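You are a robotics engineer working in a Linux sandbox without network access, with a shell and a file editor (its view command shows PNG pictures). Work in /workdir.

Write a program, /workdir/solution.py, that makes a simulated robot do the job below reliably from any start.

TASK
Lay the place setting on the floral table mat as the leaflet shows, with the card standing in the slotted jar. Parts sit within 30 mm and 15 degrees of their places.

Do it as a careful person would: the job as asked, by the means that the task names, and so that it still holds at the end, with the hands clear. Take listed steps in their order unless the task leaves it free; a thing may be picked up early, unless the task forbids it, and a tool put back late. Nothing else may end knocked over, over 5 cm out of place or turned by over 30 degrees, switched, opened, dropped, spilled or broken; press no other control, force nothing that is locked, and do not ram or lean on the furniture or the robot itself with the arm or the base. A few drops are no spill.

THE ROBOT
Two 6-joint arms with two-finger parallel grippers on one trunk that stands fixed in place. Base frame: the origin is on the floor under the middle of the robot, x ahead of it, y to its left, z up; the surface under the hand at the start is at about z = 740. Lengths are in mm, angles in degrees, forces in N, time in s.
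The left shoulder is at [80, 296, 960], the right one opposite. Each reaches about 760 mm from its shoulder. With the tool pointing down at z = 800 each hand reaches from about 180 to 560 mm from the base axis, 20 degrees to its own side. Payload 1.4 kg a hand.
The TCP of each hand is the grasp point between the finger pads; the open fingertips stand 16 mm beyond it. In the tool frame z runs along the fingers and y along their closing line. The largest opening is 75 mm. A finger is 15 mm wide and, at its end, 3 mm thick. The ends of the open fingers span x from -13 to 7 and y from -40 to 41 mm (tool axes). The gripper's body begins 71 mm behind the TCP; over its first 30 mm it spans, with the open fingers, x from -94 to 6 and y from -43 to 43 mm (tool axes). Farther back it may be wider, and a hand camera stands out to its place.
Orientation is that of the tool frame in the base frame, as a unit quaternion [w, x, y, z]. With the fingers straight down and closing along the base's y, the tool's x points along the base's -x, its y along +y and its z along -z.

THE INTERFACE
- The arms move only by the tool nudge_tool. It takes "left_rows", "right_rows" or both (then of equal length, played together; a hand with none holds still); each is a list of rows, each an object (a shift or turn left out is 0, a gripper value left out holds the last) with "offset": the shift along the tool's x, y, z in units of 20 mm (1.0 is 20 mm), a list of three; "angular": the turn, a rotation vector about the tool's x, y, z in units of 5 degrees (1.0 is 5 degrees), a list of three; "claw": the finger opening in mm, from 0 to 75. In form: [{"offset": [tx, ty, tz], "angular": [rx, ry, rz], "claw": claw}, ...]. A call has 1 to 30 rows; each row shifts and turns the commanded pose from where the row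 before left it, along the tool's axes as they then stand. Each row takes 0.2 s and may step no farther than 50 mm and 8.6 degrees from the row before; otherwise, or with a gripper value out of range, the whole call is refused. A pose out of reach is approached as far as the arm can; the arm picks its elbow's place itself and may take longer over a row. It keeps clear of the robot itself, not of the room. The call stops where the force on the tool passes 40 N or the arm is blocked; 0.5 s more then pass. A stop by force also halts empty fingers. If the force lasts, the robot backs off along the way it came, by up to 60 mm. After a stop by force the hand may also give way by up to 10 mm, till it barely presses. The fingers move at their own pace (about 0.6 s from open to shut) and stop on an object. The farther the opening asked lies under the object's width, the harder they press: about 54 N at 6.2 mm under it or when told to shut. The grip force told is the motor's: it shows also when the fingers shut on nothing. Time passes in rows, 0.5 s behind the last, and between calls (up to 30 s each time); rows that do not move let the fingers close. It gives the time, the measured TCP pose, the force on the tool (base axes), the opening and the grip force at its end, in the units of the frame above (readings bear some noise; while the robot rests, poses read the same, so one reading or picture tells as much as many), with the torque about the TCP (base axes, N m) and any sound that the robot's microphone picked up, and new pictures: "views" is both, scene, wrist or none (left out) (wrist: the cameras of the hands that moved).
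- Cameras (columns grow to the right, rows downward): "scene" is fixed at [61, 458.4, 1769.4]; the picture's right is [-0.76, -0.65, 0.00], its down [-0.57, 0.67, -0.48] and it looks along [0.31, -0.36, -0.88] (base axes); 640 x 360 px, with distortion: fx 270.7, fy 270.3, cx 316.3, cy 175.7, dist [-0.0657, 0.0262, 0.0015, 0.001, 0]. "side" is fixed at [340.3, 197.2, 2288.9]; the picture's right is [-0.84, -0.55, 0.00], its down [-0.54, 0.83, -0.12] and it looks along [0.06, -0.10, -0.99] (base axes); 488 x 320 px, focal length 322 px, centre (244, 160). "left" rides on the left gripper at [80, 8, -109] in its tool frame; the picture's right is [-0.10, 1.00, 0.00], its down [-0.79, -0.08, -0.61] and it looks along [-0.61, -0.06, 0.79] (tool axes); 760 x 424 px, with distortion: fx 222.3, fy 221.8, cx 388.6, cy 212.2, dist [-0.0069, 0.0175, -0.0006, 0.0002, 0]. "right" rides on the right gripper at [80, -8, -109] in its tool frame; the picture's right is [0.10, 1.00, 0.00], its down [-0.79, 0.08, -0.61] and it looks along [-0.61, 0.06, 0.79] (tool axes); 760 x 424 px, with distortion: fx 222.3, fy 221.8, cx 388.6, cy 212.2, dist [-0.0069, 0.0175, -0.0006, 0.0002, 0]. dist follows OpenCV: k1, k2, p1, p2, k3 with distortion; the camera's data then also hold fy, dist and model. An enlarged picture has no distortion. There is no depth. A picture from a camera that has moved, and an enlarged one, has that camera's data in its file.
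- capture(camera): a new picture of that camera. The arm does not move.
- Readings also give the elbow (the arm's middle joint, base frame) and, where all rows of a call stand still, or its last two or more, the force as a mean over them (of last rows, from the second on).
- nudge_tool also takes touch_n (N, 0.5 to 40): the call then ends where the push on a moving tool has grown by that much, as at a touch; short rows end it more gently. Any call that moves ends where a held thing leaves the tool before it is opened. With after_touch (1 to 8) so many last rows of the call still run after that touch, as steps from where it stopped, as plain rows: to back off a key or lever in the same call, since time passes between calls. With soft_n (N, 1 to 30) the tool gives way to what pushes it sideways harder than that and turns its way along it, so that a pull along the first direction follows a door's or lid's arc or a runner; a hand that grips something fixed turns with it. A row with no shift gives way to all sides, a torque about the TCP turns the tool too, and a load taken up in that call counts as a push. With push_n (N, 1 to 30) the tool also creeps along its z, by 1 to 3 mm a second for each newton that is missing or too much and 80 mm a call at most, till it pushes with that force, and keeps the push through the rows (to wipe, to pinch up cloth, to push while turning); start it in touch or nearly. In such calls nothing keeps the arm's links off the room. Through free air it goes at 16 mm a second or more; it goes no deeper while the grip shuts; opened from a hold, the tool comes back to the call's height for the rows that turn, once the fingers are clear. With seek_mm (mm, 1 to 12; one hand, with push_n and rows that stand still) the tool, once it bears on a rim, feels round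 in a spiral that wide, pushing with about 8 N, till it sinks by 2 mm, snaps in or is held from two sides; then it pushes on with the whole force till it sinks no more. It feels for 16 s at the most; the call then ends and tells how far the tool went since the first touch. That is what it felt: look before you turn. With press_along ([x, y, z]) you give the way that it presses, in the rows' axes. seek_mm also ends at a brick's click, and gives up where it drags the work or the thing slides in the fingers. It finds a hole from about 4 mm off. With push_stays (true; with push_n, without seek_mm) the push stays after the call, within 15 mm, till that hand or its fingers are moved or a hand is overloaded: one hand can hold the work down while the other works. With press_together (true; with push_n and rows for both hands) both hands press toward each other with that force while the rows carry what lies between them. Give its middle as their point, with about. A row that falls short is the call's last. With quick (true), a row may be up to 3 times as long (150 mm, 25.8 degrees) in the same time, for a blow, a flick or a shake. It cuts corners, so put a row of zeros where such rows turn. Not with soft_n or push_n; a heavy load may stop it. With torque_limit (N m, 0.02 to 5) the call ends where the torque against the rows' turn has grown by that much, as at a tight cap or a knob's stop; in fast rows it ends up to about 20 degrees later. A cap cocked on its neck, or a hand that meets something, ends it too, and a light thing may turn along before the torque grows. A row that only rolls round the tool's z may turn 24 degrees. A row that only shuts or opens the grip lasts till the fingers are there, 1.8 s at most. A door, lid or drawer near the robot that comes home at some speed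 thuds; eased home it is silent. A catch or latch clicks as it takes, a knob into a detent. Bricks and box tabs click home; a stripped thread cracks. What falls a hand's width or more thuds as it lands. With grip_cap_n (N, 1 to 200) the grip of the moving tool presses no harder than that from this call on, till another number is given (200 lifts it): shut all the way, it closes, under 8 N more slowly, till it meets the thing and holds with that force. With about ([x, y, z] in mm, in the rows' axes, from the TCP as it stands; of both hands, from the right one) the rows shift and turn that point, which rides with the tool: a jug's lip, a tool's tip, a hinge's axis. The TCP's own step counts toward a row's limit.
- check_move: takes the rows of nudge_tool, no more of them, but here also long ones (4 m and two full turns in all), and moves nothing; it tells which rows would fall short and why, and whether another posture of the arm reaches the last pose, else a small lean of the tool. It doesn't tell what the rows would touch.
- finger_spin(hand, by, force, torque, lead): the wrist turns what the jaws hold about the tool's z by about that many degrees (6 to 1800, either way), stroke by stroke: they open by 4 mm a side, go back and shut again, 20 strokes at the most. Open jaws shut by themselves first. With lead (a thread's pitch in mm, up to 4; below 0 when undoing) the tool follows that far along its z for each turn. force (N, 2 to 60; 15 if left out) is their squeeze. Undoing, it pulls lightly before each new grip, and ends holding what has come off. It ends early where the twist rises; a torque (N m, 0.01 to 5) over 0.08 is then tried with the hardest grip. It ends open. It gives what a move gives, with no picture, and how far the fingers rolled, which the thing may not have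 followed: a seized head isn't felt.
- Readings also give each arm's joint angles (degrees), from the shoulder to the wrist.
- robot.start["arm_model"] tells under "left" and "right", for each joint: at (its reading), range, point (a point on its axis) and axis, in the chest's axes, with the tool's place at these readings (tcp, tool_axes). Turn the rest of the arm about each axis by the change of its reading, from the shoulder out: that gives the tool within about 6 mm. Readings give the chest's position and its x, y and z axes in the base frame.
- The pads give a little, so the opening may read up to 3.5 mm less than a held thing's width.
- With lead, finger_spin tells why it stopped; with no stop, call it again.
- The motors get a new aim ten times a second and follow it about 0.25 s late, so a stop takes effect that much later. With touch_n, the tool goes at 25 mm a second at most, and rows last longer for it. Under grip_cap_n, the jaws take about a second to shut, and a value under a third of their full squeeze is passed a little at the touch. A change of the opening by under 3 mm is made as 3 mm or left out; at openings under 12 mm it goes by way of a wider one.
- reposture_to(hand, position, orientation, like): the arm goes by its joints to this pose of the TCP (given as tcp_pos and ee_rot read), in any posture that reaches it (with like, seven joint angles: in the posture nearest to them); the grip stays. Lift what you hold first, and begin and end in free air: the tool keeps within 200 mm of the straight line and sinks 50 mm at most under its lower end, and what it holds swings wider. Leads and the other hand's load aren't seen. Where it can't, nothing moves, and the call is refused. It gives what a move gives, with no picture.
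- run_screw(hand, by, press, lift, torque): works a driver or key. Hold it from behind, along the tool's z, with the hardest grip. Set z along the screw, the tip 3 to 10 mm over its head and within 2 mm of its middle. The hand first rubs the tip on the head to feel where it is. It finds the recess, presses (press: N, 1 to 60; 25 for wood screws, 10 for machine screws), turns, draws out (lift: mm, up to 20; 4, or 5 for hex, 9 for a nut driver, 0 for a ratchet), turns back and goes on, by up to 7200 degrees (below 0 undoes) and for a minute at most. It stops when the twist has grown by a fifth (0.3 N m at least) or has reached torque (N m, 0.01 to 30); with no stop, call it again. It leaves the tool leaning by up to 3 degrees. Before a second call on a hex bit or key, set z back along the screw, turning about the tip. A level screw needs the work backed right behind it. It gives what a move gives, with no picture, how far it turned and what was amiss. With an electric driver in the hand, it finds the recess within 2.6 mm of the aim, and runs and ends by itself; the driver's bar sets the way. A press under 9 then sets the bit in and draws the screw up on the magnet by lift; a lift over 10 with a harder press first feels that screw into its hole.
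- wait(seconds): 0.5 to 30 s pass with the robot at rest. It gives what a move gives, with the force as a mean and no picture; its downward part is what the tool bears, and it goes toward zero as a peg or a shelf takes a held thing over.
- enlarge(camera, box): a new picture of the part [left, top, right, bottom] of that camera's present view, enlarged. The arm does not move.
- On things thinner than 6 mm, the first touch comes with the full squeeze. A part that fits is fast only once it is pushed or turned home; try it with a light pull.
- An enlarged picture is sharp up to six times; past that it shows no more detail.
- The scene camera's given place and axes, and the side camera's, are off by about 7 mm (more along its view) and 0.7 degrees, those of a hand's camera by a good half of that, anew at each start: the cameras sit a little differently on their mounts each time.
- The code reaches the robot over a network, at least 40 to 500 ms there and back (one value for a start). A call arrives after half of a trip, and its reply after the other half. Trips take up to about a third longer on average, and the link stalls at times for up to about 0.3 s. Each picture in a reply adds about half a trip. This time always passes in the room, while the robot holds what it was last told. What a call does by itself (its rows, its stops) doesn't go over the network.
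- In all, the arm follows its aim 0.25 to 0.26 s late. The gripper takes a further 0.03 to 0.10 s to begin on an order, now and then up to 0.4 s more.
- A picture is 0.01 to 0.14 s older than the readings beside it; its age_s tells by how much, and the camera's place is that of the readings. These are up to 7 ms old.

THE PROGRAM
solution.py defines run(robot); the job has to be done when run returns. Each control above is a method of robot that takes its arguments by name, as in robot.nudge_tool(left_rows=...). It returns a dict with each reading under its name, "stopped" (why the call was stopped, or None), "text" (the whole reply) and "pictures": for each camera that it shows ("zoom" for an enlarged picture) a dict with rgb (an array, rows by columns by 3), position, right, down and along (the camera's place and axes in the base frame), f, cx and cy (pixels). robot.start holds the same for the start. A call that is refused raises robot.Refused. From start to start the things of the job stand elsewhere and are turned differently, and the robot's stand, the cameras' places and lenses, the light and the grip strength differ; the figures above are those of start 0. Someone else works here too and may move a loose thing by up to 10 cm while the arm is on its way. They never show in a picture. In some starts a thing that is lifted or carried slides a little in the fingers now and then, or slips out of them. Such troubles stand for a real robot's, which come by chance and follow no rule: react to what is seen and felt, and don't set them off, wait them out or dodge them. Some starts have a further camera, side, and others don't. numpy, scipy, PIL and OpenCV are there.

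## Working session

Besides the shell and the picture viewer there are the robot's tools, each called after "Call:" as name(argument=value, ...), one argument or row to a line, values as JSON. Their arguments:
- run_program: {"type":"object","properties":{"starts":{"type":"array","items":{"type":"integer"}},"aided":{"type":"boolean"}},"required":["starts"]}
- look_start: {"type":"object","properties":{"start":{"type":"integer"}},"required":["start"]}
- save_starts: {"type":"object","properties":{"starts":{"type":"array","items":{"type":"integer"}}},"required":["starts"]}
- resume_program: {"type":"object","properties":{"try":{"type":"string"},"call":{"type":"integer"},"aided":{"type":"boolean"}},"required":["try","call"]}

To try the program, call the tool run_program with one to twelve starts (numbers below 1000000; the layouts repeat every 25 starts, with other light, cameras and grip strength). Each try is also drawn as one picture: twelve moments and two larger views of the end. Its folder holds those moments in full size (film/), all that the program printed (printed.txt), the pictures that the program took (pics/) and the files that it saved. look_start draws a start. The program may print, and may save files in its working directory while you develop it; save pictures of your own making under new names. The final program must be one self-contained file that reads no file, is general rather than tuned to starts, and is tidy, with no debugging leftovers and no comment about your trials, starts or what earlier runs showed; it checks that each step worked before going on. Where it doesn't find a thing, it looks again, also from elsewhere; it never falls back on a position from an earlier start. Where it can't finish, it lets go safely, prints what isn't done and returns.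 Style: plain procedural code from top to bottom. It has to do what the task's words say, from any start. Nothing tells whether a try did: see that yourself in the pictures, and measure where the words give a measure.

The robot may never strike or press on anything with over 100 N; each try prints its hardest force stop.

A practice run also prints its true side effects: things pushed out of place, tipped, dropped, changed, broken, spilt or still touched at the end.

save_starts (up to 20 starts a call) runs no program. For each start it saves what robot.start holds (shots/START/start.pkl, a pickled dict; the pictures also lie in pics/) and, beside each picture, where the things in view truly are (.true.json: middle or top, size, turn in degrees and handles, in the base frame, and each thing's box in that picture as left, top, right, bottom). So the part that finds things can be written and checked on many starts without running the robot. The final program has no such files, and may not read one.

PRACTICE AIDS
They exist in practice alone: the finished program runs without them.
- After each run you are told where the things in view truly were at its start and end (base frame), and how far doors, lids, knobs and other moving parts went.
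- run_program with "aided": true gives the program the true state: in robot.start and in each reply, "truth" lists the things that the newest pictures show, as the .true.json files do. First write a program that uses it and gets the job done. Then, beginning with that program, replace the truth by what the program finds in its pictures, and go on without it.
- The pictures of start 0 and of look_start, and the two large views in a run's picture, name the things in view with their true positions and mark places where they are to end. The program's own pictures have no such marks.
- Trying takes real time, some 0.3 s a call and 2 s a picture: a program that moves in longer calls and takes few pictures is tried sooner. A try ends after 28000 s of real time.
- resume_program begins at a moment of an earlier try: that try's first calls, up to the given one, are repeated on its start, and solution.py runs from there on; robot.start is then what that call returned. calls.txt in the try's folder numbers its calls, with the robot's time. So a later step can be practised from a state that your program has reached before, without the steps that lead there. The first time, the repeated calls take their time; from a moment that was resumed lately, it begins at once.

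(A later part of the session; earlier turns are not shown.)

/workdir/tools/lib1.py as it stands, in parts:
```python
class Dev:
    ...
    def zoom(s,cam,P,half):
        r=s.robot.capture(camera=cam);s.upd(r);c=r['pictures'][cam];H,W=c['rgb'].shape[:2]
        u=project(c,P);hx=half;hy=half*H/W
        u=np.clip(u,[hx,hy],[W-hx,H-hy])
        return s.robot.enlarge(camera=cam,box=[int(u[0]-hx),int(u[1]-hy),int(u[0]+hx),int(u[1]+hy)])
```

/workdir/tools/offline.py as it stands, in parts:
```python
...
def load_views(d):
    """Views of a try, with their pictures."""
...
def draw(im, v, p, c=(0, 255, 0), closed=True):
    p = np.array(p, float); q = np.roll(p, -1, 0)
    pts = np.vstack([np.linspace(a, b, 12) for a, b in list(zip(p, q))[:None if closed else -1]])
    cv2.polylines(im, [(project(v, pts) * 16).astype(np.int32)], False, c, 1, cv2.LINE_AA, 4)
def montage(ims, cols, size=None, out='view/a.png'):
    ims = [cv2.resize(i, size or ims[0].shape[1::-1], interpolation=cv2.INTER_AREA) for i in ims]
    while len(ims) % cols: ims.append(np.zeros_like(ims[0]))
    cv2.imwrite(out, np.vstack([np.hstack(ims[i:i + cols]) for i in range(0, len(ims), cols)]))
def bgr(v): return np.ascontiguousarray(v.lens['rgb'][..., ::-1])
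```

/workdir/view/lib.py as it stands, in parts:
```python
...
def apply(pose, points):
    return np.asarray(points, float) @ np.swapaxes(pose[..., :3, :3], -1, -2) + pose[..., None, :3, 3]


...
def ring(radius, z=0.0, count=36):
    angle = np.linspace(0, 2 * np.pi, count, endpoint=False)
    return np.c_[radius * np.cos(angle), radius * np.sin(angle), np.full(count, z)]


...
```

```bash
cd /workdir && grep -n -B2 -A2 'stopped in' runs/018_start23/log.txt | cut -c1-260 | head -70; head -30 runs/018_start23/log.txt | grep -v '^#' | cut -c1-200; grep '^search' runs/018_start23/log.txt | head -14 | cut -c1-200
```

```text
13-#13 capture {'camera': 'left'}
14-#14 t42 l n30 [ 280.3  374.3 1126.8] miss [ 19.5 -30.2  67.2] q [ 57. -19. 105.  82.  48. -63.] F [0.4, -2.5, -0.2] op 75.0 0.1   ['the left forearm leant on something, up to 7 N']
15:#15 t43 l n9 [ 277.9  378.2 1119.3] miss [ 17.1 -26.3  59.7] q [ 59. -20. 108.  83.  47. -73.] F [-0.9, -0.6, -0.3] op 75.0 0.1  stopped in row 4 (left hand): the arm was blocked; the commanded pose is now the measured one ['the left forearm leant on someth
16-#16 reposture_to {'hand': 'left', 'position': [285.0, 382.2, 1121.3], 'like': [-59.1, -19.9, 0.0, 108.0, 82.5, 42.5, 73.5], 'orientation': [-0.024005786091756166, 0.8221981736426501, -0.39709571160113394, 0.407098122472699]}
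17:#17 t45 l n7 [ 277.6  380.2 1101.3] miss [ 8.4 -5.4 64. ] q [ 60. -20. 112.  83.  47. -84.] F [0.8, -1.3, 0.1] op 75.0 0.1  stopped in row 5 (left hand): the arm was blocked (forearm on something outside); the commanded pose is now the measured one ['the le
18-#18 reposture_to {'hand': 'left', 'position': [284.59999999999997, 384.49999999999994, 1103.4], 'like': [-59.5, -19.9, 0.0, 111.9, 82.9, 43.4, 84.2], 'orientation': [0.04499653540015617, 0.866933248709675, -0.3019767486854924, 0.39396966550358953]}
19-#19 t48 l n8 [ 353.3  164.  1127.5] miss [ 1.2  0.7 -1.1] q [   5.  -19.  122.   33.   59. -107.] F [-0.1, -0.5, 0.7] op 75.0 0.0   ['stops so far: 2']
20-#20 capture {'camera': 'left'}
21:#21 t53 l n12 [ 275.5  395.1 1065.3] miss [14.6 -9.4  4.4] q [  62.  -20.  120.   81.   47. -111.] F [-0.3, 2.0, 0.3] op 75.0 0.1  stopped in row 12 (left hand): the arm was blocked; the commanded pose is now the measured one ['the left forearm leant on som
22-#22 reposture_to {'hand': 'left', 'position': [282.0, 399.80000000000007, 1066.7], 'like': [-62.2, -20.6, 0.0, 120.6, 81.1, 42.8, 110.8], 'orientation': [0.17298451857834957, 0.9149181184924284, -0.0519953466247064, 0.36096769483690344]}
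23-#23 t60 l n30 [297.8 219.3 969.5] miss [  62.8  205.3 -103.1] q [-27. -22. 128.  43.  -6.  23.] F [-0.8, 0.5, -0.9] op 75.0 0.0   ['stops so far: 3']
--
25-#25 capture {'camera': 'left'}
26-#26 t72 l n30 [257.6 282.2 980.7] miss [  -3.3 -122.5  -80.1] q [ 17. -21. 125.  63.  18. -39.] F [-0.1, 0.5, -0.5] op 75.0 0.0   ['stops so far: 3']
27:#27 t76 l n17 [ 264.   391.9 1055.2] miss [  3.  -12.8  -5.6] q [  64.  -20.  121.   84.   44. -106.] F [0.7, -1.0, -0.4] op 75.0 0.0  stopped in row 17 (left hand): the arm was blocked; the commanded pose is now the measured one ['the left forearm leant on
28-#28 reposture_to {'hand': 'left', 'position': [270.19999999999993, 396.6, 1056.0], 'like': [-63.8, -20.1, 0.0, 121.0, 84.1, 46.0, 106.3], 'orientation': [0.1730556463368843, 0.9242972093368853, -0.06402058592809602, 0.33410743281225086]}
29:#29 t78 l n5 [ 259.7  384.7 1060.6] miss [ -45.9 -162.7   32.6] q [  63.  -18.  118.   90.   43. -107.] F [-1.0, -0.1, 1.6] op 75.0 0.0  stopped in row 3 (left hand): the arm was blocked (forearm on something outside); the commanded pose is now the measured
30:#30 t79 l n1 [ 261.7  380.8 1056.4] miss [-7.7 -5.1 17.8] q [  63.  -18.  120.   89.   44. -105.] F [0.4, -1.7, -1.3] op 75.0 0.1  stopped in row 1 (left hand): the arm was blocked (forearm on something outside); the commanded pose is now the measured one [
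31-#31 t84 l n21 [ 215.3  234.6 1011. ] miss [ 2.4  3.2 -2.7] q [ -3.  -9. 110.  84.  16. -15.] F [-0.5, 0.4, 0.1] op 75.0 0.1   ['hardest press of base, trunk or arm so far: 42 N', 'stops so far: 6']
32-#32 capture {'camera': 'left'}
search @75 leaflet v10 0.82 seen1.0 [ 622 -100  740    3] err[0 2 0] yaw-0 next[0.5] (3s)
search @75 big plate v10 0.85 seen1.0 [294 311 770   0] err[-2  2  0] next[] (1s)
search @75 small plate v10 0.60 seen1.0 [ 318 -441  770    0] err[1 1 0] next[0.22] (2s)
search @75 bowl v10 0.75 seen1.0 [ 591 -447  740    0] err[-1  0  0] next[] (1s)
search @75 glass v10 0.65 seen1.0 [ 729 -518  740    0] err[0 0 0] next[] (1s)
search @75 rest v10 0.79 seen1.0 [626 364 740   8] err[-1  2  0] yaw-1 next[0.42] (2s)
search @75 jar v10 0.77 seen1.0 [493 275 740  -9] err[-1  1  0] yaw1 next[0.34] (2s)
search @75 card v10 0.56 seen1.0 [722 193 747  -9] err[2 3 0] yaw-0 next[0.35] (3s)
search @75 spoon v10 0.61 seen1.0 [454  89 744 -25] err[1 2 0] yaw0 next[0.5] (6s)
search @79 spoon v2 0.82 seen1.0 [453  89 747 -26] err[0 2 2] yaw-0 next[0.4] (4s)
search @79 fork v10 0.62 seen1.0 [ 704  403  743 -173] err[5 3 0] yaw0 tilt2 next[0.44] (7s)
search @83 fork v2 0.72 seen1.0 [ 697  405  747 -173] err[-2  5  3] yaw-0 tilt2 next[0.41] (3s)
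search @87 big plate v2 0.90 seen1.0 [294 312 770   0] err[-2  3  0] next[] (1s)
search @107 big plate v2 0.39 seen1.0 [390 -56 770   0] err[ -2 -15  25] next[] (1s)
```

View /workdir/runs/018_start23/film.png

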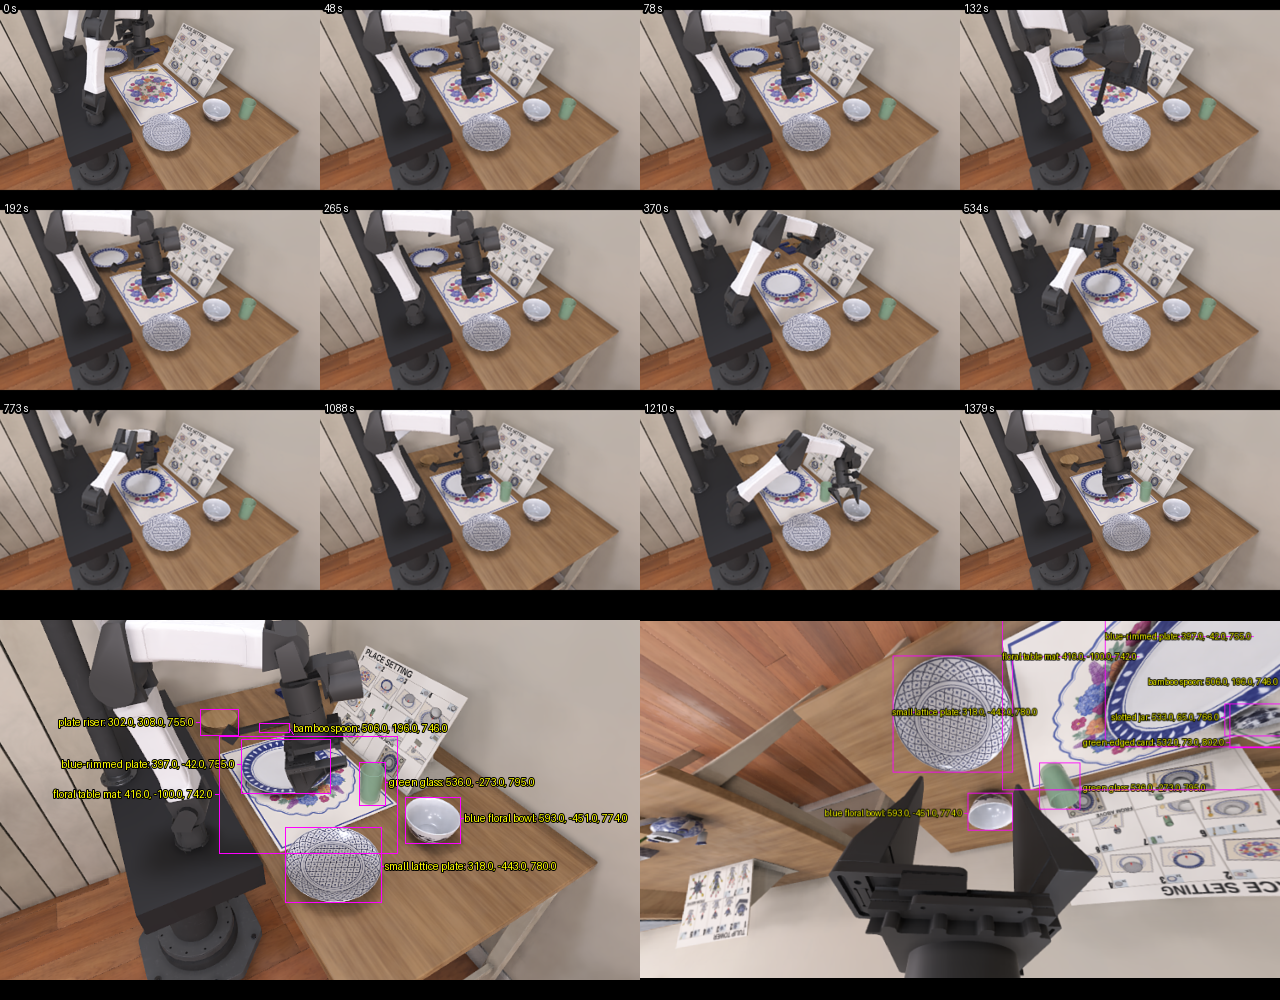

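```bash
cd /workdir && ls shots | head -30 | tr '\n' ' '; ls shots/23 shots/23/pics; python3 - <<'E'
import pickle
for s in range(25):
    d=pickle.load(open(f'shots/{s}/start.pkl','rb'))
    print(s, {k:[round(x) for x in v['position']] for k,v in d['pictures'].items() if k in('scene','side')}, d['left_elbow'], d['right_elbow'])
E
grep -l 'leant' runs/*/log.txt
```

```text
0 1 10 11 12 13 14 15 16 17 18 19 2 20 21 22 23 24 3 4 5 6 7 8 9 shots/23:
pics
start.pkl

shots/23/pics:
000_left.json
000_left.png
000_left.true.json
000_right.json
000_right.png
000_right.true.json
000_scene.json
000_scene.png
000_scene.true.json
000_side.json
000_side.png
000_side.true.json
0 {'scene': [61, 458, 1769], 'side': [340, 197, 2289]} [114.0, 288.8, 1221.9] [99.1, -300.1, 1222.9]
1 {'scene': [636, -656, 1806], 'side': [-62, -54, 2257]} [92.1, 295.9, 1223.9] [157.9, -231.9, 1205.1]
2 {'scene': [683, -1170, 1707], 'side': [-87, -298, 2277]} [130.1, 314.2, 1219.0] [190.9, -299.0, 1200.1]
3 {'scene': [-70, 443, 1822], 'side': [506, 330, 1975]} [93.9, 284.9, 1222.9] [136.0, -222.1, 1209.1]
4 {'scene': [-16, -834, 2115], 'side': [463, -285, 2024]} [178.0, 264.8, 1203.1] [191.0, -301.0, 1199.9]
5 {'scene': [-569, -1055, 2042], 'side': [466, -270, 1946]} [141.9, 295.1, 1216.0] [189.9, -299.9, 1199.9]
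6 {'scene': [308, -833, 1608], 'side': [-552, -1478, 1477]} [101.1, 305.0, 1222.8] [111.1, -312.2, 1222.1]
7 {'scene': [719, -755, 1536], 'side': [-929, -1307, 2266]} [98.9, 294.1, 1222.8] [102.0, -300.0, 1223.0]
8 {'scene': [-182, -680, 2132], 'side': [-26, 191, 1981]} [108.9, 303.9, 1222.1] [200.1, -300.9, 1195.2]
9 {'scene': [681, -1174, 1722], 'side': [129, -253, 1947]} [84.0, 324.9, 1223.9] [97.9, -300.0, 1223.0]
10 {'scene': [79, -616, 1790], 'side': [-45, 112, 2339]} [67.0, 300.0, 1223.9] [101.1, -299.8, 1223.1]
11 {'scene': [614, -919, 1980], 'side': [57, -11, 1980]} [74.1, 299.1, 1223.8] [98.1, -299.8, 1223.1]
12 {'scene': [687, -831, 1600], 'side': [86, 240, 2005]} [69.1, 299.0, 1224.1] [100.9, -299.8, 1222.8]
13 {'scene': [184, -678, 1739], 'side': [108, -53, 1932]} [159.1, 265.0, 1210.0] [190.0, -300.0, 1199.8]
14 {'scene': [89, -839, 1466], 'side': [465, 22, 2017]} [154.0, 308.1, 1212.8] [160.0, -174.0, 1183.1]
15 {'scene': [-65, -843, 1862], 'side': [638, 424, 2253]} [99.1, 298.0, 1223.0] [99.1, -300.0, 1222.9]
16 {'scene': [-610, -1745, 2210], 'side': [-69, -276, 2280]} [156.8, 284.0, 1212.0] [191.0, -301.2, 1200.0]
17 {'scene': [664, -626, 1659], 'side': [74, 254, 1882]} [77.9, 322.0, 1223.9] [191.0, -298.9, 1200.0]
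18 {'scene': [587, -1343, 2235], 'side': [-358, -1087, 2235]} [110.0, 289.9, 1222.1] [137.9, -220.1, 1208.0]
19 {'scene': [71, -620, 1689], 'side': [684, 361, 2252]} [123.1, 284.9, 1220.0] [96.0, -300.0, 1223.1]
20 {'scene': [517, -834, 1497], 'side': [48, -182, 1944]} [46.1, 297.1, 1222.1] [99.2, -299.9, 1223.1]
21 {'scene': [212, -559, 1771], 'side': [9, -22, 2276]} [122.8, 285.2, 1219.9] [106.0, -316.2, 1221.9]
22 {'scene': [81, -1112, 1715], 'side': [8, 75, 2246]} [109.0, 291.0, 1222.0] [129.0, -233.0, 1213.1]
23 {'scene': [20, -898, 1454], 'side': [523, -256, 1972]} [168.9, 256.9, 1205.1] [154.0, -236.9, 1207.0]
24 {'scene': [196, -826, 1628], 'side': [156, 41, 1949]} [85.9, 323.9, 1224.0] [133.9, -226.0, 1210.0]
runs/017_start4/log.txt
runs/018_start23/log.txt
```

```bash
cd /workdir && python3 - <<'E'
import pickle, cv2, numpy as np
ims=[]
for s in (23,0,5,17,1,22):
    d=pickle.load(open(f'shots/{s}/start.pkl','rb'))
    im=np.ascontiguousarray(d['pictures']['scene']['rgb'][...,::-1]); cv2.putText(im,str(s),(10,30),0,1,(0,255,255),2); ims.append(cv2.resize(im,(640,360)))
cv2.imwrite('view/a.png',np.vstack([np.hstack(ims[i:i+2]) for i in (0,2,4)]))
E
```

```text
(no output)
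```

View /workdir/view/a.png

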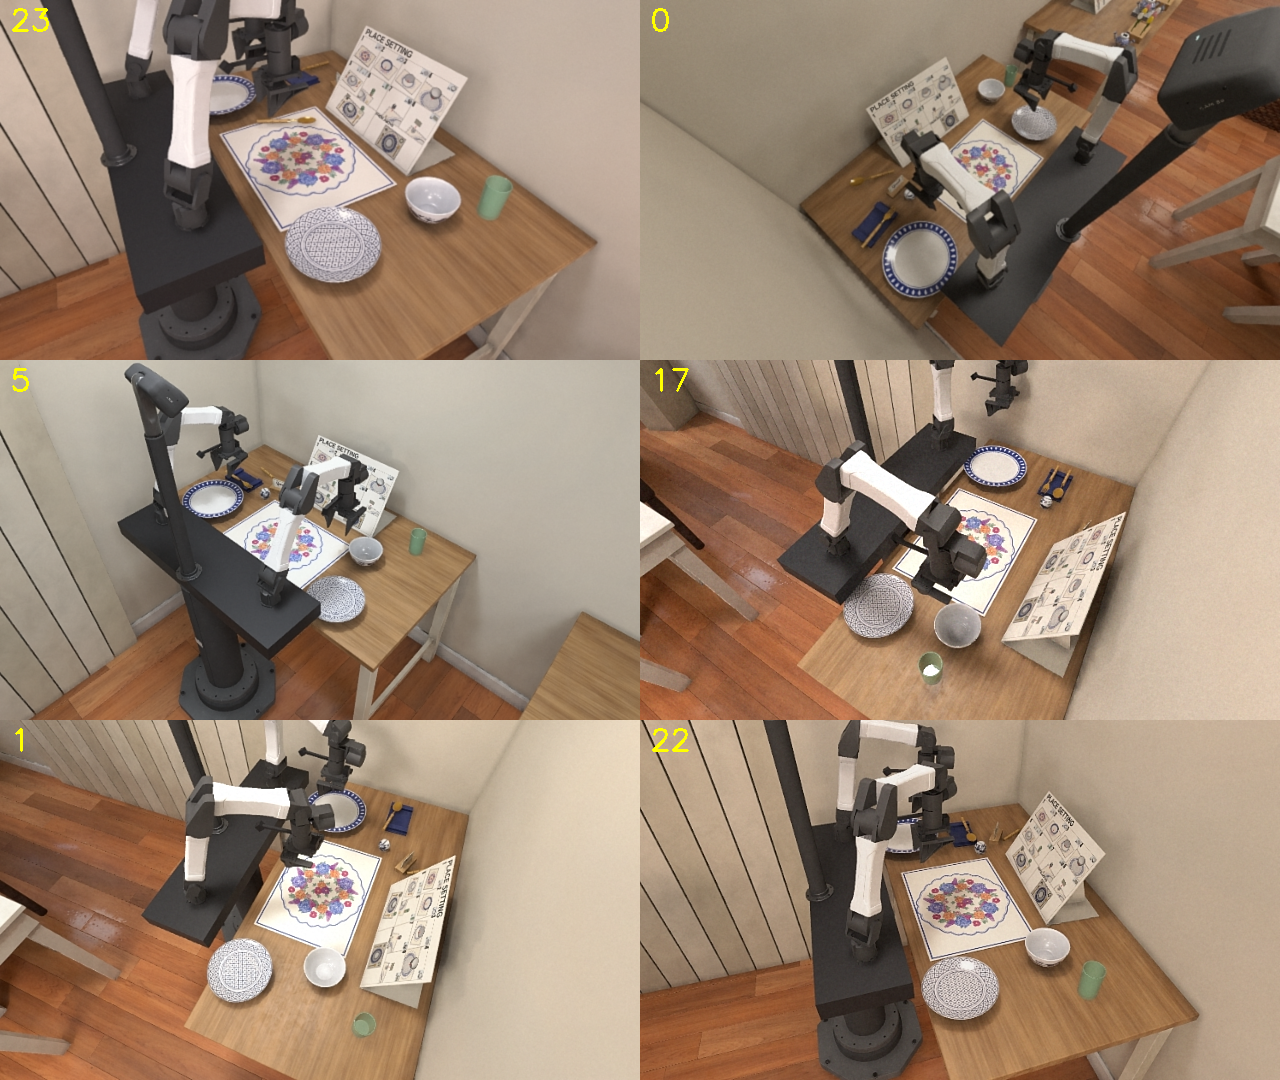

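```bash
cd /workdir && grep -A24 'plan_move @293' runs/018_start17/log.txt | cut -c1-150; grep -A24 'plan_move @377' runs/018_start23/log.txt | cut -c1-150; ls runs/018_start17/pics | grep png | tail -50 | tr '\n' ' '; cat tools/offline.py /tmp/m1.py tools/data.py
```

```text
plan_move @293 card        l c  81 last q[-5 77 38 29 26 85]->[-12  47  75  57  30  78] mis43 at[  0. -14.  52.] out0 (35s)
#294 t804 l n11 [700.8 233.8 830.8] miss [-0.3  2.5  1.9] q [-2. 63. 57. 24. 27. 87.] F [4.7, -1.5, -1.4] op 25.7 0.0   ['stops so far: 11']
#295 t805 l n2 [702.1 230.6 831. ] miss [ 1.  -0.7  2.2] q [-3. 63. 57. 23. 27. 87.] F [-0.3, 0.2, 1.0] op 25.7 0.1   ['stops so far: 11']
#296 t806 l n2 [700.6 230.1 829. ] miss [-0.4 -1.2  0.1] q [-3. 64. 57. 23. 27. 87.] F [0.9, 0.2, -0.3] op 25.7 0.0   ['stops so far: 11']
#297 enlarge {'camera': 'left', 'box': [184, 6, 572, 222]}
glance @297 card 0.46 seen1.0 moved[-2.  0.] [728 223 747 -17] err[ 8 -7  0] yaw-4 (0s)
#298 t809 l n2 [698.1 231.6 825.3] miss [-2.  -1.8 -3.6] q [-2. 65. 55. 26. 30. 91.] F [-0.1, 0.1, -0.3] op 25.7 0.2   ['stops so far: 11']
#299 t811 l n6 [719.9 210.1 795.8] miss [-4.4  0.1 -3.2] q [-4. 77. 37. 32. 29. 89.] F [0.2, 0.2, 0.1] op 25.7 0.3   ['stops so far: 11']
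#300 t812 l n1 [726.6 208.7 802.5] miss [ 2.4 -1.3  3.5] q [-4. 77. 35. 31. 29. 89.] F [4.1, -0.8, 0.7] op 0.4 52.3   ['stops so far: 11']
#301 t814 l n6 [706.3 210.9 812.1] miss [-1.9  0.3 -6. ] q [-4. 68. 51. 26. 29. 89.] F [-1.3, 0.1, -0.1] op 0.4 52.7   ['stops so far: 11']
take @301 card True width 0.4 (0s)
#302 t818 l n16 [490.5 154.9 851. ] miss [-3.4  0.5 -1.2] q [-12.  45.  73.  62.  30.  78.] F [-0.2, -0.6, -0.4] op 0.4 52.7   ['stops so far: 11']
#303 t819 l n2 [491.5 154.1 846. ] miss [-1.8 -0.5 -0. ] q [-12.  45.  74.  60.  30.  78.] F [1.1, -0.6, 0.4] op 0.4 52.7   ['stops so far: 11']
#304 t820 l n2 [490.7 155.2 843.3] miss [-2.6  0.6 -2.8] q [-12.  46.  73.  61.  30.  78.] F [-1.3, 0.6, 0.1] op 0.4 53.1   ['stops so far: 11']
#305 t822 l n2 [495.3 154.2 845.6] miss [ 1.9 -0.4 -0.5] q [-12.  46.  73.  60.  30.  78.] F [2.2, -0.9, -0.3] op 0.4 53.0   ['stops so far: 11']
#306 t823 l n2 [493.1 155.9 846.1] miss [-0.2  1.3 -0. ] q [-12.  46.  73.  61.  30.  79.] F [-2.2, -0.9, 0.0] op 0.4 53.0   ['stops so far: 11']
#307 t824 l n2 [492.7 154.3 847.3] miss [-0.7 -0.3  1.2] q [-12.  46.  73.  61.  30.  78.] F [-1.3, -0.5, 0.2] op 0.4 52.9   ['stops so far: 11']
#308 t825 l n2 [493.8 154.4 846.9] miss [ 0.4 -0.2  0.8] q [-12.  46.  73.  61.  30.  79.] F [0.4, -0.1, -0.8] op 0.4 52.8   ['stops so far: 11']
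#309 t826 l n2 [492.4 154.3 845.1] miss [-1.  -0.3 -1. ] q [-12.  45.  74.  60.  30.  78.] F [2.1, -0.6, 0.4] op 0.4 52.8   ['stops so far: 11']
#310 enlarge {'camera': 'left', 'box': [253, 9, 514, 154]}
slot_card @310 False (0s)
#311 t831 l n16 [705.6 210.6 816.9] miss [-2.6 -0.  -1.3] q [-4. 68. 51. 26. 29. 89.] F [-1.1, 0.0, -0.1] op 0.4 52.8   ['stops so far: 11']
#312 t833 l n6 [723.3 210.1 804.6] miss [-1.   0.1  2.6] q [-4. 76. 37. 32. 29. 89.] F [2.2, 0.1, 0.7] op 0.4 52.8   ['stops so far: 11']
#313 t834 l n1 [724.9 210.  804.8] miss [0.6 0.  5.8] q [-4. 76. 37. 31. 29. 89.] F [2.0, 0.0, 0.8] op 0.4 53.1   ['stops so far: 11']
#314 t836 l n4 [724.8 210.  804.6] miss [0.5 0.  5.6] q [-4. 76. 37. 31. 29. 89.] F [3.1, -0.6, 0.2] op 0.4 53.2   ['stops so far: 11']
plan_move @377 card        l c  85 last q[-3 82 31 22 56 77]->[-17  50  81  18  57  58] mis33 at[  0. -28.  52.] out0 (26s)
#378 t1134 l n7 [704.4 206.6 817.1] miss [ 3.2  5.3 -1.3] q [ 1. 75. 40. 25. 58. 84.] F [5.4, 0.4, -0.8] op 26.4 0.0   ['hardest press of base, trunk 
#379 t1135 l n2 [701.8 201.8 816. ] miss [ 0.6  0.5 -2.4] q [ 1. 74. 43. 23. 58. 82.] F [7.5, 0.2, -1.9] op 26.4 0.1   ['hardest press of base, trunk 
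#380 t1136 l n2 [700.9 202.  817.7] miss [-0.4  0.7 -0.7] q [ 1. 73. 43. 23. 58. 83.] F [0.3, 0.5, -0.3] op 26.4 0.0   ['hardest press of base, trunk 
glance @380 card none (0s)
#381 t1138 l n6 [719.6 163.2 800.4] miss [ 2.5 -0.7  1.5] q [-3. 82. 31. 21. 55. 77.] F [-6.4, 0.3, 1.5] op 26.4 0.0   ['hardest press of base, trunk 
#382 t1139 l n1 [720.1 162.6 806.1] miss [ 3.1 -1.3  7.2] q [-3. 82. 29. 23. 56. 77.] F [-0.8, 0.5, 0.2] op 0.4 52.2   ['hardest press of base, trunk 
#383 t1141 l n6 [706.8 165.5 814.9] miss [ 2.3  3.  -5.6] q [-3. 75. 41. 19. 56. 77.] F [1.9, 0.0, -0.5] op 0.4 52.2   ['hardest press of base, trunk 
take @383 card True width 0.4 (0s)
#384 t1148 l n27 [530.5  47.  852.8] miss [1.8 3.  0.8] q [-16.  48.  78.  23.  57.  59.] F [0.7, 0.3, 0.6] op 0.4 52.2   ['hardest press of base, tru
#385 t1149 l n2 [530.5  47.  844.8] miss [ 1.8  3.  -1.2] q [-16.  49.  79.  22.  57.  59.] F [0.3, 0.2, 0.3] op 0.4 51.6   ['hardest press of base, t
#386 t1150 l n2 [530.8  45.7 844.9] miss [ 2.1  1.8 -1. ] q [-17.  49.  79.  22.  57.  59.] F [1.8, -0.5, 0.2] op 0.4 52.0   ['hardest press of base, 
#387 t1151 l n2 [528.6  43.7 845.3] miss [-0.1 -0.2 -0.6] q [-17.  48.  79.  21.  57.  58.] F [1.3, 0.5, 0.0] op 0.4 52.4   ['hardest press of base, t
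#388 enlarge {'camera': 'left', 'box': [211, 0, 483, 152]}
#389 t1153 l n3 [526.4  43.4 845.7] miss [-0.6 -0.2 -0.2] q [-17.  49.  78.  23.  58.  61.] F [-1.6, -0.2, -0.5] op 0.4 53.0   ['hardest press of base
#390 enlarge {'camera': 'left', 'box': [213, 0, 487, 153]}
#391 t1154 l n2 [527.9  45.1 845.9] miss [ 0.7 -0.7 -0.1] q [-17.  49.  79.  22.  57.  60.] F [1.3, 0.1, -0.1] op 0.4 52.1   ['hardest press of base, 
#392 t1155 l n2 [527.1  45.7 844.6] miss [-0.2 -0.1 -1.3] q [-17.  49.  79.  23.  57.  60.] F [0.7, -0.3, -1.4] op 0.4 52.2   ['hardest press of base,
#393 t1156 l n2 [527.1  45.7 844.7] miss [-0.2 -0.1 -1.2] q [-17.  49.  79.  23.  57.  60.] F [0.7, -0.3, 0.2] op 0.4 52.6   ['hardest press of base, 
#394 t1157 l n2 [527.6  45.9 846.3] miss [0.3 0.1 0.4] q [-16.  49.  79.  23.  57.  60.] F [0.2, 0.7, 0.0] op 0.4 52.7   ['hardest press of base, trun
#395 enlarge {'camera': 'left', 'box': [208, 0, 482, 152]}
#396 t1160 l n10 [528.8  48.1 830.3] miss [0.6 1.3 3.3] q [-16.  50.  80.  20.  57.  60.] F [-0.3, -0.5, 0.5] op 0.4 52.7   ['hardest press of base, t
slot_card @396 True (1s)
#397 t1162 l n4 [530.4  47.8 829.6] miss [2.2 1.  2.7] q [-16.  51.  78.  21.  58.  61.] F [-5.9, 0.0, 1.7] op 0.4 52.8   ['hardest press of base, tru
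#398 t1163 l n1 [532.   49.3 827.6] miss [3.8 2.5 0.7] q [-16.  52.  78.  22.  58.  62.] F [-1.3, 0.7, 0.2] op 26.4 0.1   ['hardest press of base, tru
285_zoom.png 288_zoom.png 290_zoom.png 293_zoom.png 302_zoom.png 308_zoom.png 310_zoom.png 313_zoom.png 315_zoom.png 319_zoom.png 325_zoom.png 331_zoom.png 333_zoom.png 335_zoom.png 338_zoom.png 342_zoom.png 356_zoom.png 364_zoom.png 366_zoom.png 370_left.png 372_left.png 374_left.png 376_left.png 380_left.png 382_left.png 384_left.png 387_right.png 389_right.png 391_right.png 393_right.png 396_left.png 399_left.png 401_left.png 403_left.png 406_right.png 408_right.png 410_right.png 412_right.png 415_left.png 418_left.png 420_left.png 422_left.png 425_right.png 427_right.png 429_right.png 431_right.png 434_left.png 437_left.png 441_right.png 443_right.png """Offline: load the sources and a layout's truth."""
import glob, json, pickle, sys, time, os
os.chdir('/workdir')
src = "".join(open(f).read() for f in sorted(glob.glob('src/*.py')))
open('view/lib.py','w').write(src)
exec(compile(src, 'view/lib.py', 'exec'))
hook = open('tools/devhook.py').read().replace('open("log.txt", "w")', 'sys.stdout')
exec(hook)
def layout_truth(s):
    TRUTH.clear()
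    for f in glob.glob(f'shots/{s}/pics/*.true.json'):
        note_truth({"truth": json.load(open(f))['things']})
    for f in glob.glob(f'runs/*_start{s}/views.pkl'):
        for n, t in pickle.load(open(f, 'rb'))['truth'].items(): TRUTH.setdefault(n, t) if n in ('leaflet', 'rest') else None
    return dict(TRUTH)
def load_layout(s):
    layout_truth(s)
    S.error = {h: ERROR_MEAN.copy() for h in HANDS}
    S.aim = {h: parked(h) for h in HANDS}; S.load = None
    S.things = {n: truth_pose(n) for n in TRUTH}
    m = S.things["mat"]
    S.things["trunk"] = np.eye(4); S.things["table"] = S.things["walls"] = shift(0, 0, -5) @ m
    if "leaflet" not in S.things: S.things["leaflet"] = m @ shift(230, 0, -5)
    for p, r in (("big plate", "big riser"), ("small plate", "small riser")): S.things[r] = shift(0, 0, -30) @ S.things[p]
    if "block" not in S.things: S.things["block"] = shift(0, 0, -7) @ S.things["card"]
def last_run():
    return sorted(glob.glob('runs/*'), key=os.path.getmtime)[-1]
def load_views(d):
    """Views of a try, with their pictures."""
    D = pickle.load(open(d + '/views.pkl', 'rb')); out = []
    files = {}
    for f in sorted(glob.glob(d + '/pics/*.json')):
        if 'true' in f: continue
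        j = json.load(open(f)); files.setdefault((tuple(np.round(j['position'], 1)), round(j['f'], 1), round(j['cx'], 1), round(j['cy'], 1)), []).append(f[:-5] + '.png')
    for e in D['views']:
        v = SimpleNamespace(**e['view']); l = v.lens
        fs = files[(tuple(np.round(l['position'], 1)), round(l['f'], 1), round(l['cx'], 1), round(l['cy'], 1))]
        v.file = fs.pop(0) if len(fs) > 1 else fs[0]
        l['rgb'] = cv2.imread(v.file)[..., ::-1]; v.rgb = l['rgb'].astype(np.float32)
        v.free = np.unpackbits(v.free)[:v.shape[0] * v.shape[1]].reshape(v.shape); v.truth = e['truth']; v.things = e['things']; v.tag = e['tag']; v.call = e['call']
        out.append(v)
    S.error, S.mount, S.things, S.load = D['error'], D['mount'], D['things'], None
    return out, D
def draw(im, v, p, c=(0, 255, 0), closed=True):
    p = np.array(p, float); q = np.roll(p, -1, 0)
    pts = np.vstack([np.linspace(a, b, 12) for a, b in list(zip(p, q))[:None if closed else -1]])
    cv2.polylines(im, [(project(v, pts) * 16).astype(np.int32)], False, c, 1, cv2.LINE_AA, 4)
def montage(ims, cols, size=None, out='view/a.png'):
    ims = [cv2.resize(i, size or ims[0].shape[1::-1], interpolation=cv2.INTER_AREA) for i in ims]
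    while len(ims) % cols: ims.append(np.zeros_like(ims[0]))
    cv2.imwrite(out, np.vstack([np.hstack(ims[i:i + cols]) for i in range(0, len(ims), cols)]))
def bgr(v): return np.ascontiguousarray(v.lens['rgb'][..., ::-1])
exec(open('/workdir/tools/offline.py').read())
V,D=load_views(sys.argv[1])
sel=[v for v in V if v.tag in sys.argv[2].split(',')]
montage([bgr(v) for v in sel],int(sys.argv[3]),(int(sys.argv[4]),int(sys.argv[4])*424//760))
exec(open('/workdir/tools/offline.py').read())
def survey_runs():
    return sorted(glob.glob('runs/01[67]_start*'), key=lambda d: int(d.split('start')[1]))
def open_run(d):
    V, D = load_views(d)
    TRUTH.clear(); TRUTH.update(D['truth'])
    S.gauge = D['things']['mat'] @ inv(truth_pose('mat'))
    return V, D
_open_run = open_run
def open_run(d):
    V, D = _open_run(d)
    S.wood = D.get('wood') or {h: learn_wood([v for v in V if v.hand == h and v.tag == 'sweep']) for h in HANDS}
    return V, D
def kind_image(v):
    m = kind_maps(v); k = {n: m[..., i, None] for i, n in enumerate(KINDS)}
    a = k['yellow'] * [0, 140, 255] + k['gold'] * [0, 115, 0] + k['blue'] * [255, 60, 0] + k['green'] * [0, 220, 0] + k['pale'] * 170
    b = k['edge'] * [0, 200, 0] + k['dark'] * [0, 0, 255]
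    return [np.clip(x * (0.4 + 0.6 * v.free[..., None]), 0, 255).astype(np.uint8) for x in (a, b)]
```

```bash
cd /workdir && grep -h 'stopped in' runs/018_start17/log.txt runs/017_start4/log.txt | cut -c1-330; cat > /tmp/a.py <<'E'
exec(open('/workdir/tools/offline.py').read())
ims=[]
for d,calls in (('runs/018_start17',(297,310)),('runs/018_start23',(388,390,395))):
    V,D=load_views(d)
    for v in V:
        if v.call in calls:
            im=bgr(v); J=v.things['jar']
            draw(im,v,apply(J,ring(15,43)))
            ims.append(im)
    if '23' in d:
        ims+= [bgr(v) for v in V if v.call>398 and v.tag=='card'][:2]
fs=sorted(glob.glob('runs/018_start5/pics/*zoom.png')); print(fs[-12:])
ims+=[cv2.imread(f) for f in fs if 296<int(f.split('/')[-1][:3])<304][-2:]
montage(ims,3,(506,282))
E
python3 /tmp/a.py
```

```text
#80 t236 r n4 [314.2 269.2 780.3] miss [ 1.5 -0.6 -0.5] q [ 56.  68.  83. -41. -31.  73.] F [-0.3, -0.2, 0.8] op 3.9 52.8  stopped in row 4 (right hand): the arm was blocked; the commanded pose is now the measured one ['stops so far: 1', 'stopped in row 4 (right hand): the arm was blocked; the commanded pose is now the measured 
#82 t240 r n4 [314.  269.6 780.6] miss [ 1.1 -1.4 -7. ] q [ 56.  68.  83. -41. -31.  73.] F [0.1, -0.1, 0.9] op 3.9 53.4  stopped in row 4 (right hand): the arm was blocked; the commanded pose is now the measured one ['stops so far: 2', 'stopped in row 4 (right hand): the arm was blocked; the commanded pose is now the measured o
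#84 t243 r n5 [328.4 270.5 780.8] miss [-4.6 -0.5 -6.8] q [ 55.  69.  79. -37. -32.  72.] F [-0.8, 0.2, 1.0] op 3.9 53.1  stopped in row 5 (right hand): the arm was blocked; the commanded pose is now the measured one ['stops so far: 3', 'stopped in row 5 (right hand): the arm was blocked; the commanded pose is now the measured o
#86 t246 r n6 [328.2 266.5 783.3] miss [ -4.6  -4.5 -26.2] q [ 55.  67.  81. -34. -31.  70.] F [-0.2, -0.3, -0.5] op 3.9 53.3  stopped in row 6 (right hand): the arm was blocked; the commanded pose is now the measured one ['stops so far: 4', 'stopped in row 6 (right hand): the arm was blocked; the commanded pose is now the measu
#89 t252 r n2 [327.3 259.4 795.7] miss [ -0.7  -7.  -27.4] q [ 55.  62.  83. -28. -29.  68.] F [0.1, -1.0, -0.2] op 3.9 53.1  stopped in row 2 (right hand): the arm was blocked; the commanded pose is now the measured one ['stops so far: 5', 'stopped in row 2 (right hand): the arm was blocked; the commanded pose is now the measur
#91 t256 r n2 [327.4 257.2 802.3] miss [  0.2  -2.2 -13.3] q [ 55.  60.  83. -24. -28.  66.] F [-1.0, -0.1, -0.2] op 3.9 53.1  stopped in row 2 (right hand): the arm was blocked; the commanded pose is now the measured one ['stops so far: 6', 'stopped in row 2 (right hand): the arm was blocked; the commanded pose is now the measu
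#93 t259 r n4 [332.1 264.1 787.3] miss [ -0.7  -6.9 -22.1] q [ 54.  66.  81. -32. -31.  73.] F [-0.7, -1.4, -0.6] op 3.9 53.6  stopped in row 4 (right hand): the arm was blocked; the commanded pose is now the measured one ['stops so far: 7', 'stopped in row 4 (right hand): the arm was blocked; the commanded pose is now the measu
#109 t298 r n4 [333.5 265.5 780.4] miss [ 1.4 -0.4 -0.4] q [ 54.  69.  80. -37. -33.  73.] F [-0.5, 0.1, 0.2] op 3.5 53.3  stopped in row 4 (right hand): the arm was blocked; the commanded pose is now the measured one ['stops so far: 8', 'stopped in row 4 (right hand): the arm was blocked; the commanded pose is now the measured 
#111 t301 r n3 [333.6 265.6 780.5] miss [ 1.4 -1.6 -7. ] q [ 54.  69.  80. -38. -33.  73.] F [-0.3, 0.1, 1.4] op 3.5 52.9  stopped in row 3 (right hand): the arm was blocked; the commanded pose is now the measured one ['stops so far: 9', 'stopped in row 3 (right hand): the arm was blocked; the commanded pose is now the measured 
#113 t303 r n2 [334.6 265.  780.5] miss [ 1.7 -2.2 -7. ] q [ 54.  69.  80. -37. -33.  73.] F [-0.7, -0.9, 1.0] op 3.5 52.5  stopped in row 2 (right hand): the arm was blocked; the commanded pose is now the measured one ['stops so far: 10', 'stopped in row 2 (right hand): the arm was blocked; the commanded pose is now the measure
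#115 t307 r n6 [333.5 260.2 787.7] miss [  0.7  -6.9 -21.7] q [ 54.  66.  82. -33. -32.  73.] F [-0.2, -1.8, -0.1] op 3.5 52.8  stopped in row 6 (right hand): the arm was blocked; the commanded pose is now the measured one ['stops so far: 11', 'stopped in row 6 (right hand): the arm was blocked; the commanded pose is now the mea
#16 t57 l n18 [ 284.3  398.4 1060.9] miss [ 17.6 -19.6  -1.5] q [  60.  -20.  122.   81.   47. -110.] F [0.3, -2.2, -1.5] op 74.9 0.0  stopped in row 18 (left hand): the arm was blocked; the commanded pose is now the measured one ['the left forearm leant on something, up to 20 N', 'stops so far: 1', 'stopped in row 18 (left hand
#18 t59 l n1 [ 279.9  393.7 1056.6] miss [ 4.  -5.  18.5] q [  61.  -19.  122.   83.   47. -107.] F [0.7, 0.1, -0.5] op 74.9 0.0  stopped in row 1 (left hand): the arm was blocked; the commanded pose is now the measured one ['the left forearm leant on something, up to 21 N', 'stops so far: 2', 'stopped in row 1 (left hand): the 
#22 t72 l n26 [ 273.5  401.9 1068.8] miss [  6.4 -16.3   6. ] q [  63.  -21.  120.   85.   45. -109.] F [-0.1, 0.5, 1.0] op 74.9 0.0  stopped in row 26 (left hand): the arm was blocked; the commanded pose is now the measured one ['the left forearm leant on something, up to 10 N', 'stops so far: 3', 'stopped in row 26 (left hand)
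#24 t74 l n1 [ 273.3  399.5 1064.8] miss [-3.1  0.6 26.5] q [  63.  -21.  120.   85.   45. -108.] F [-0.5, -0.6, -0.6] op 74.9 0.0  stopped in row 1 (left hand): the arm was blocked; the commanded pose is now the measured one ['the left forearm leant on something, up to 19 N', 'stops so far: 4', 'stopped in row 1 (left hand): th
['runs/018_start5/pics/316_zoom.png', 'runs/018_start5/pics/318_zoom.png', 'runs/018_start5/pics/323_zoom.png', 'runs/018_start5/pics/335_zoom.png', 'runs/018_start5/pics/343_zoom.png', 'runs/018_start5/pics/345_zoom.png', 'runs/018_start5/pics/354_zoom.png', 'runs/018_start5/pics/356_zoom.png', 'runs/018_start5/pics/377_zoom.png', 'runs/018_start5/pics/379_zoom.png', 'runs/018_start5/pics/381_zoom.png', 'runs/018_start5/pics/383_zoom.png']
```

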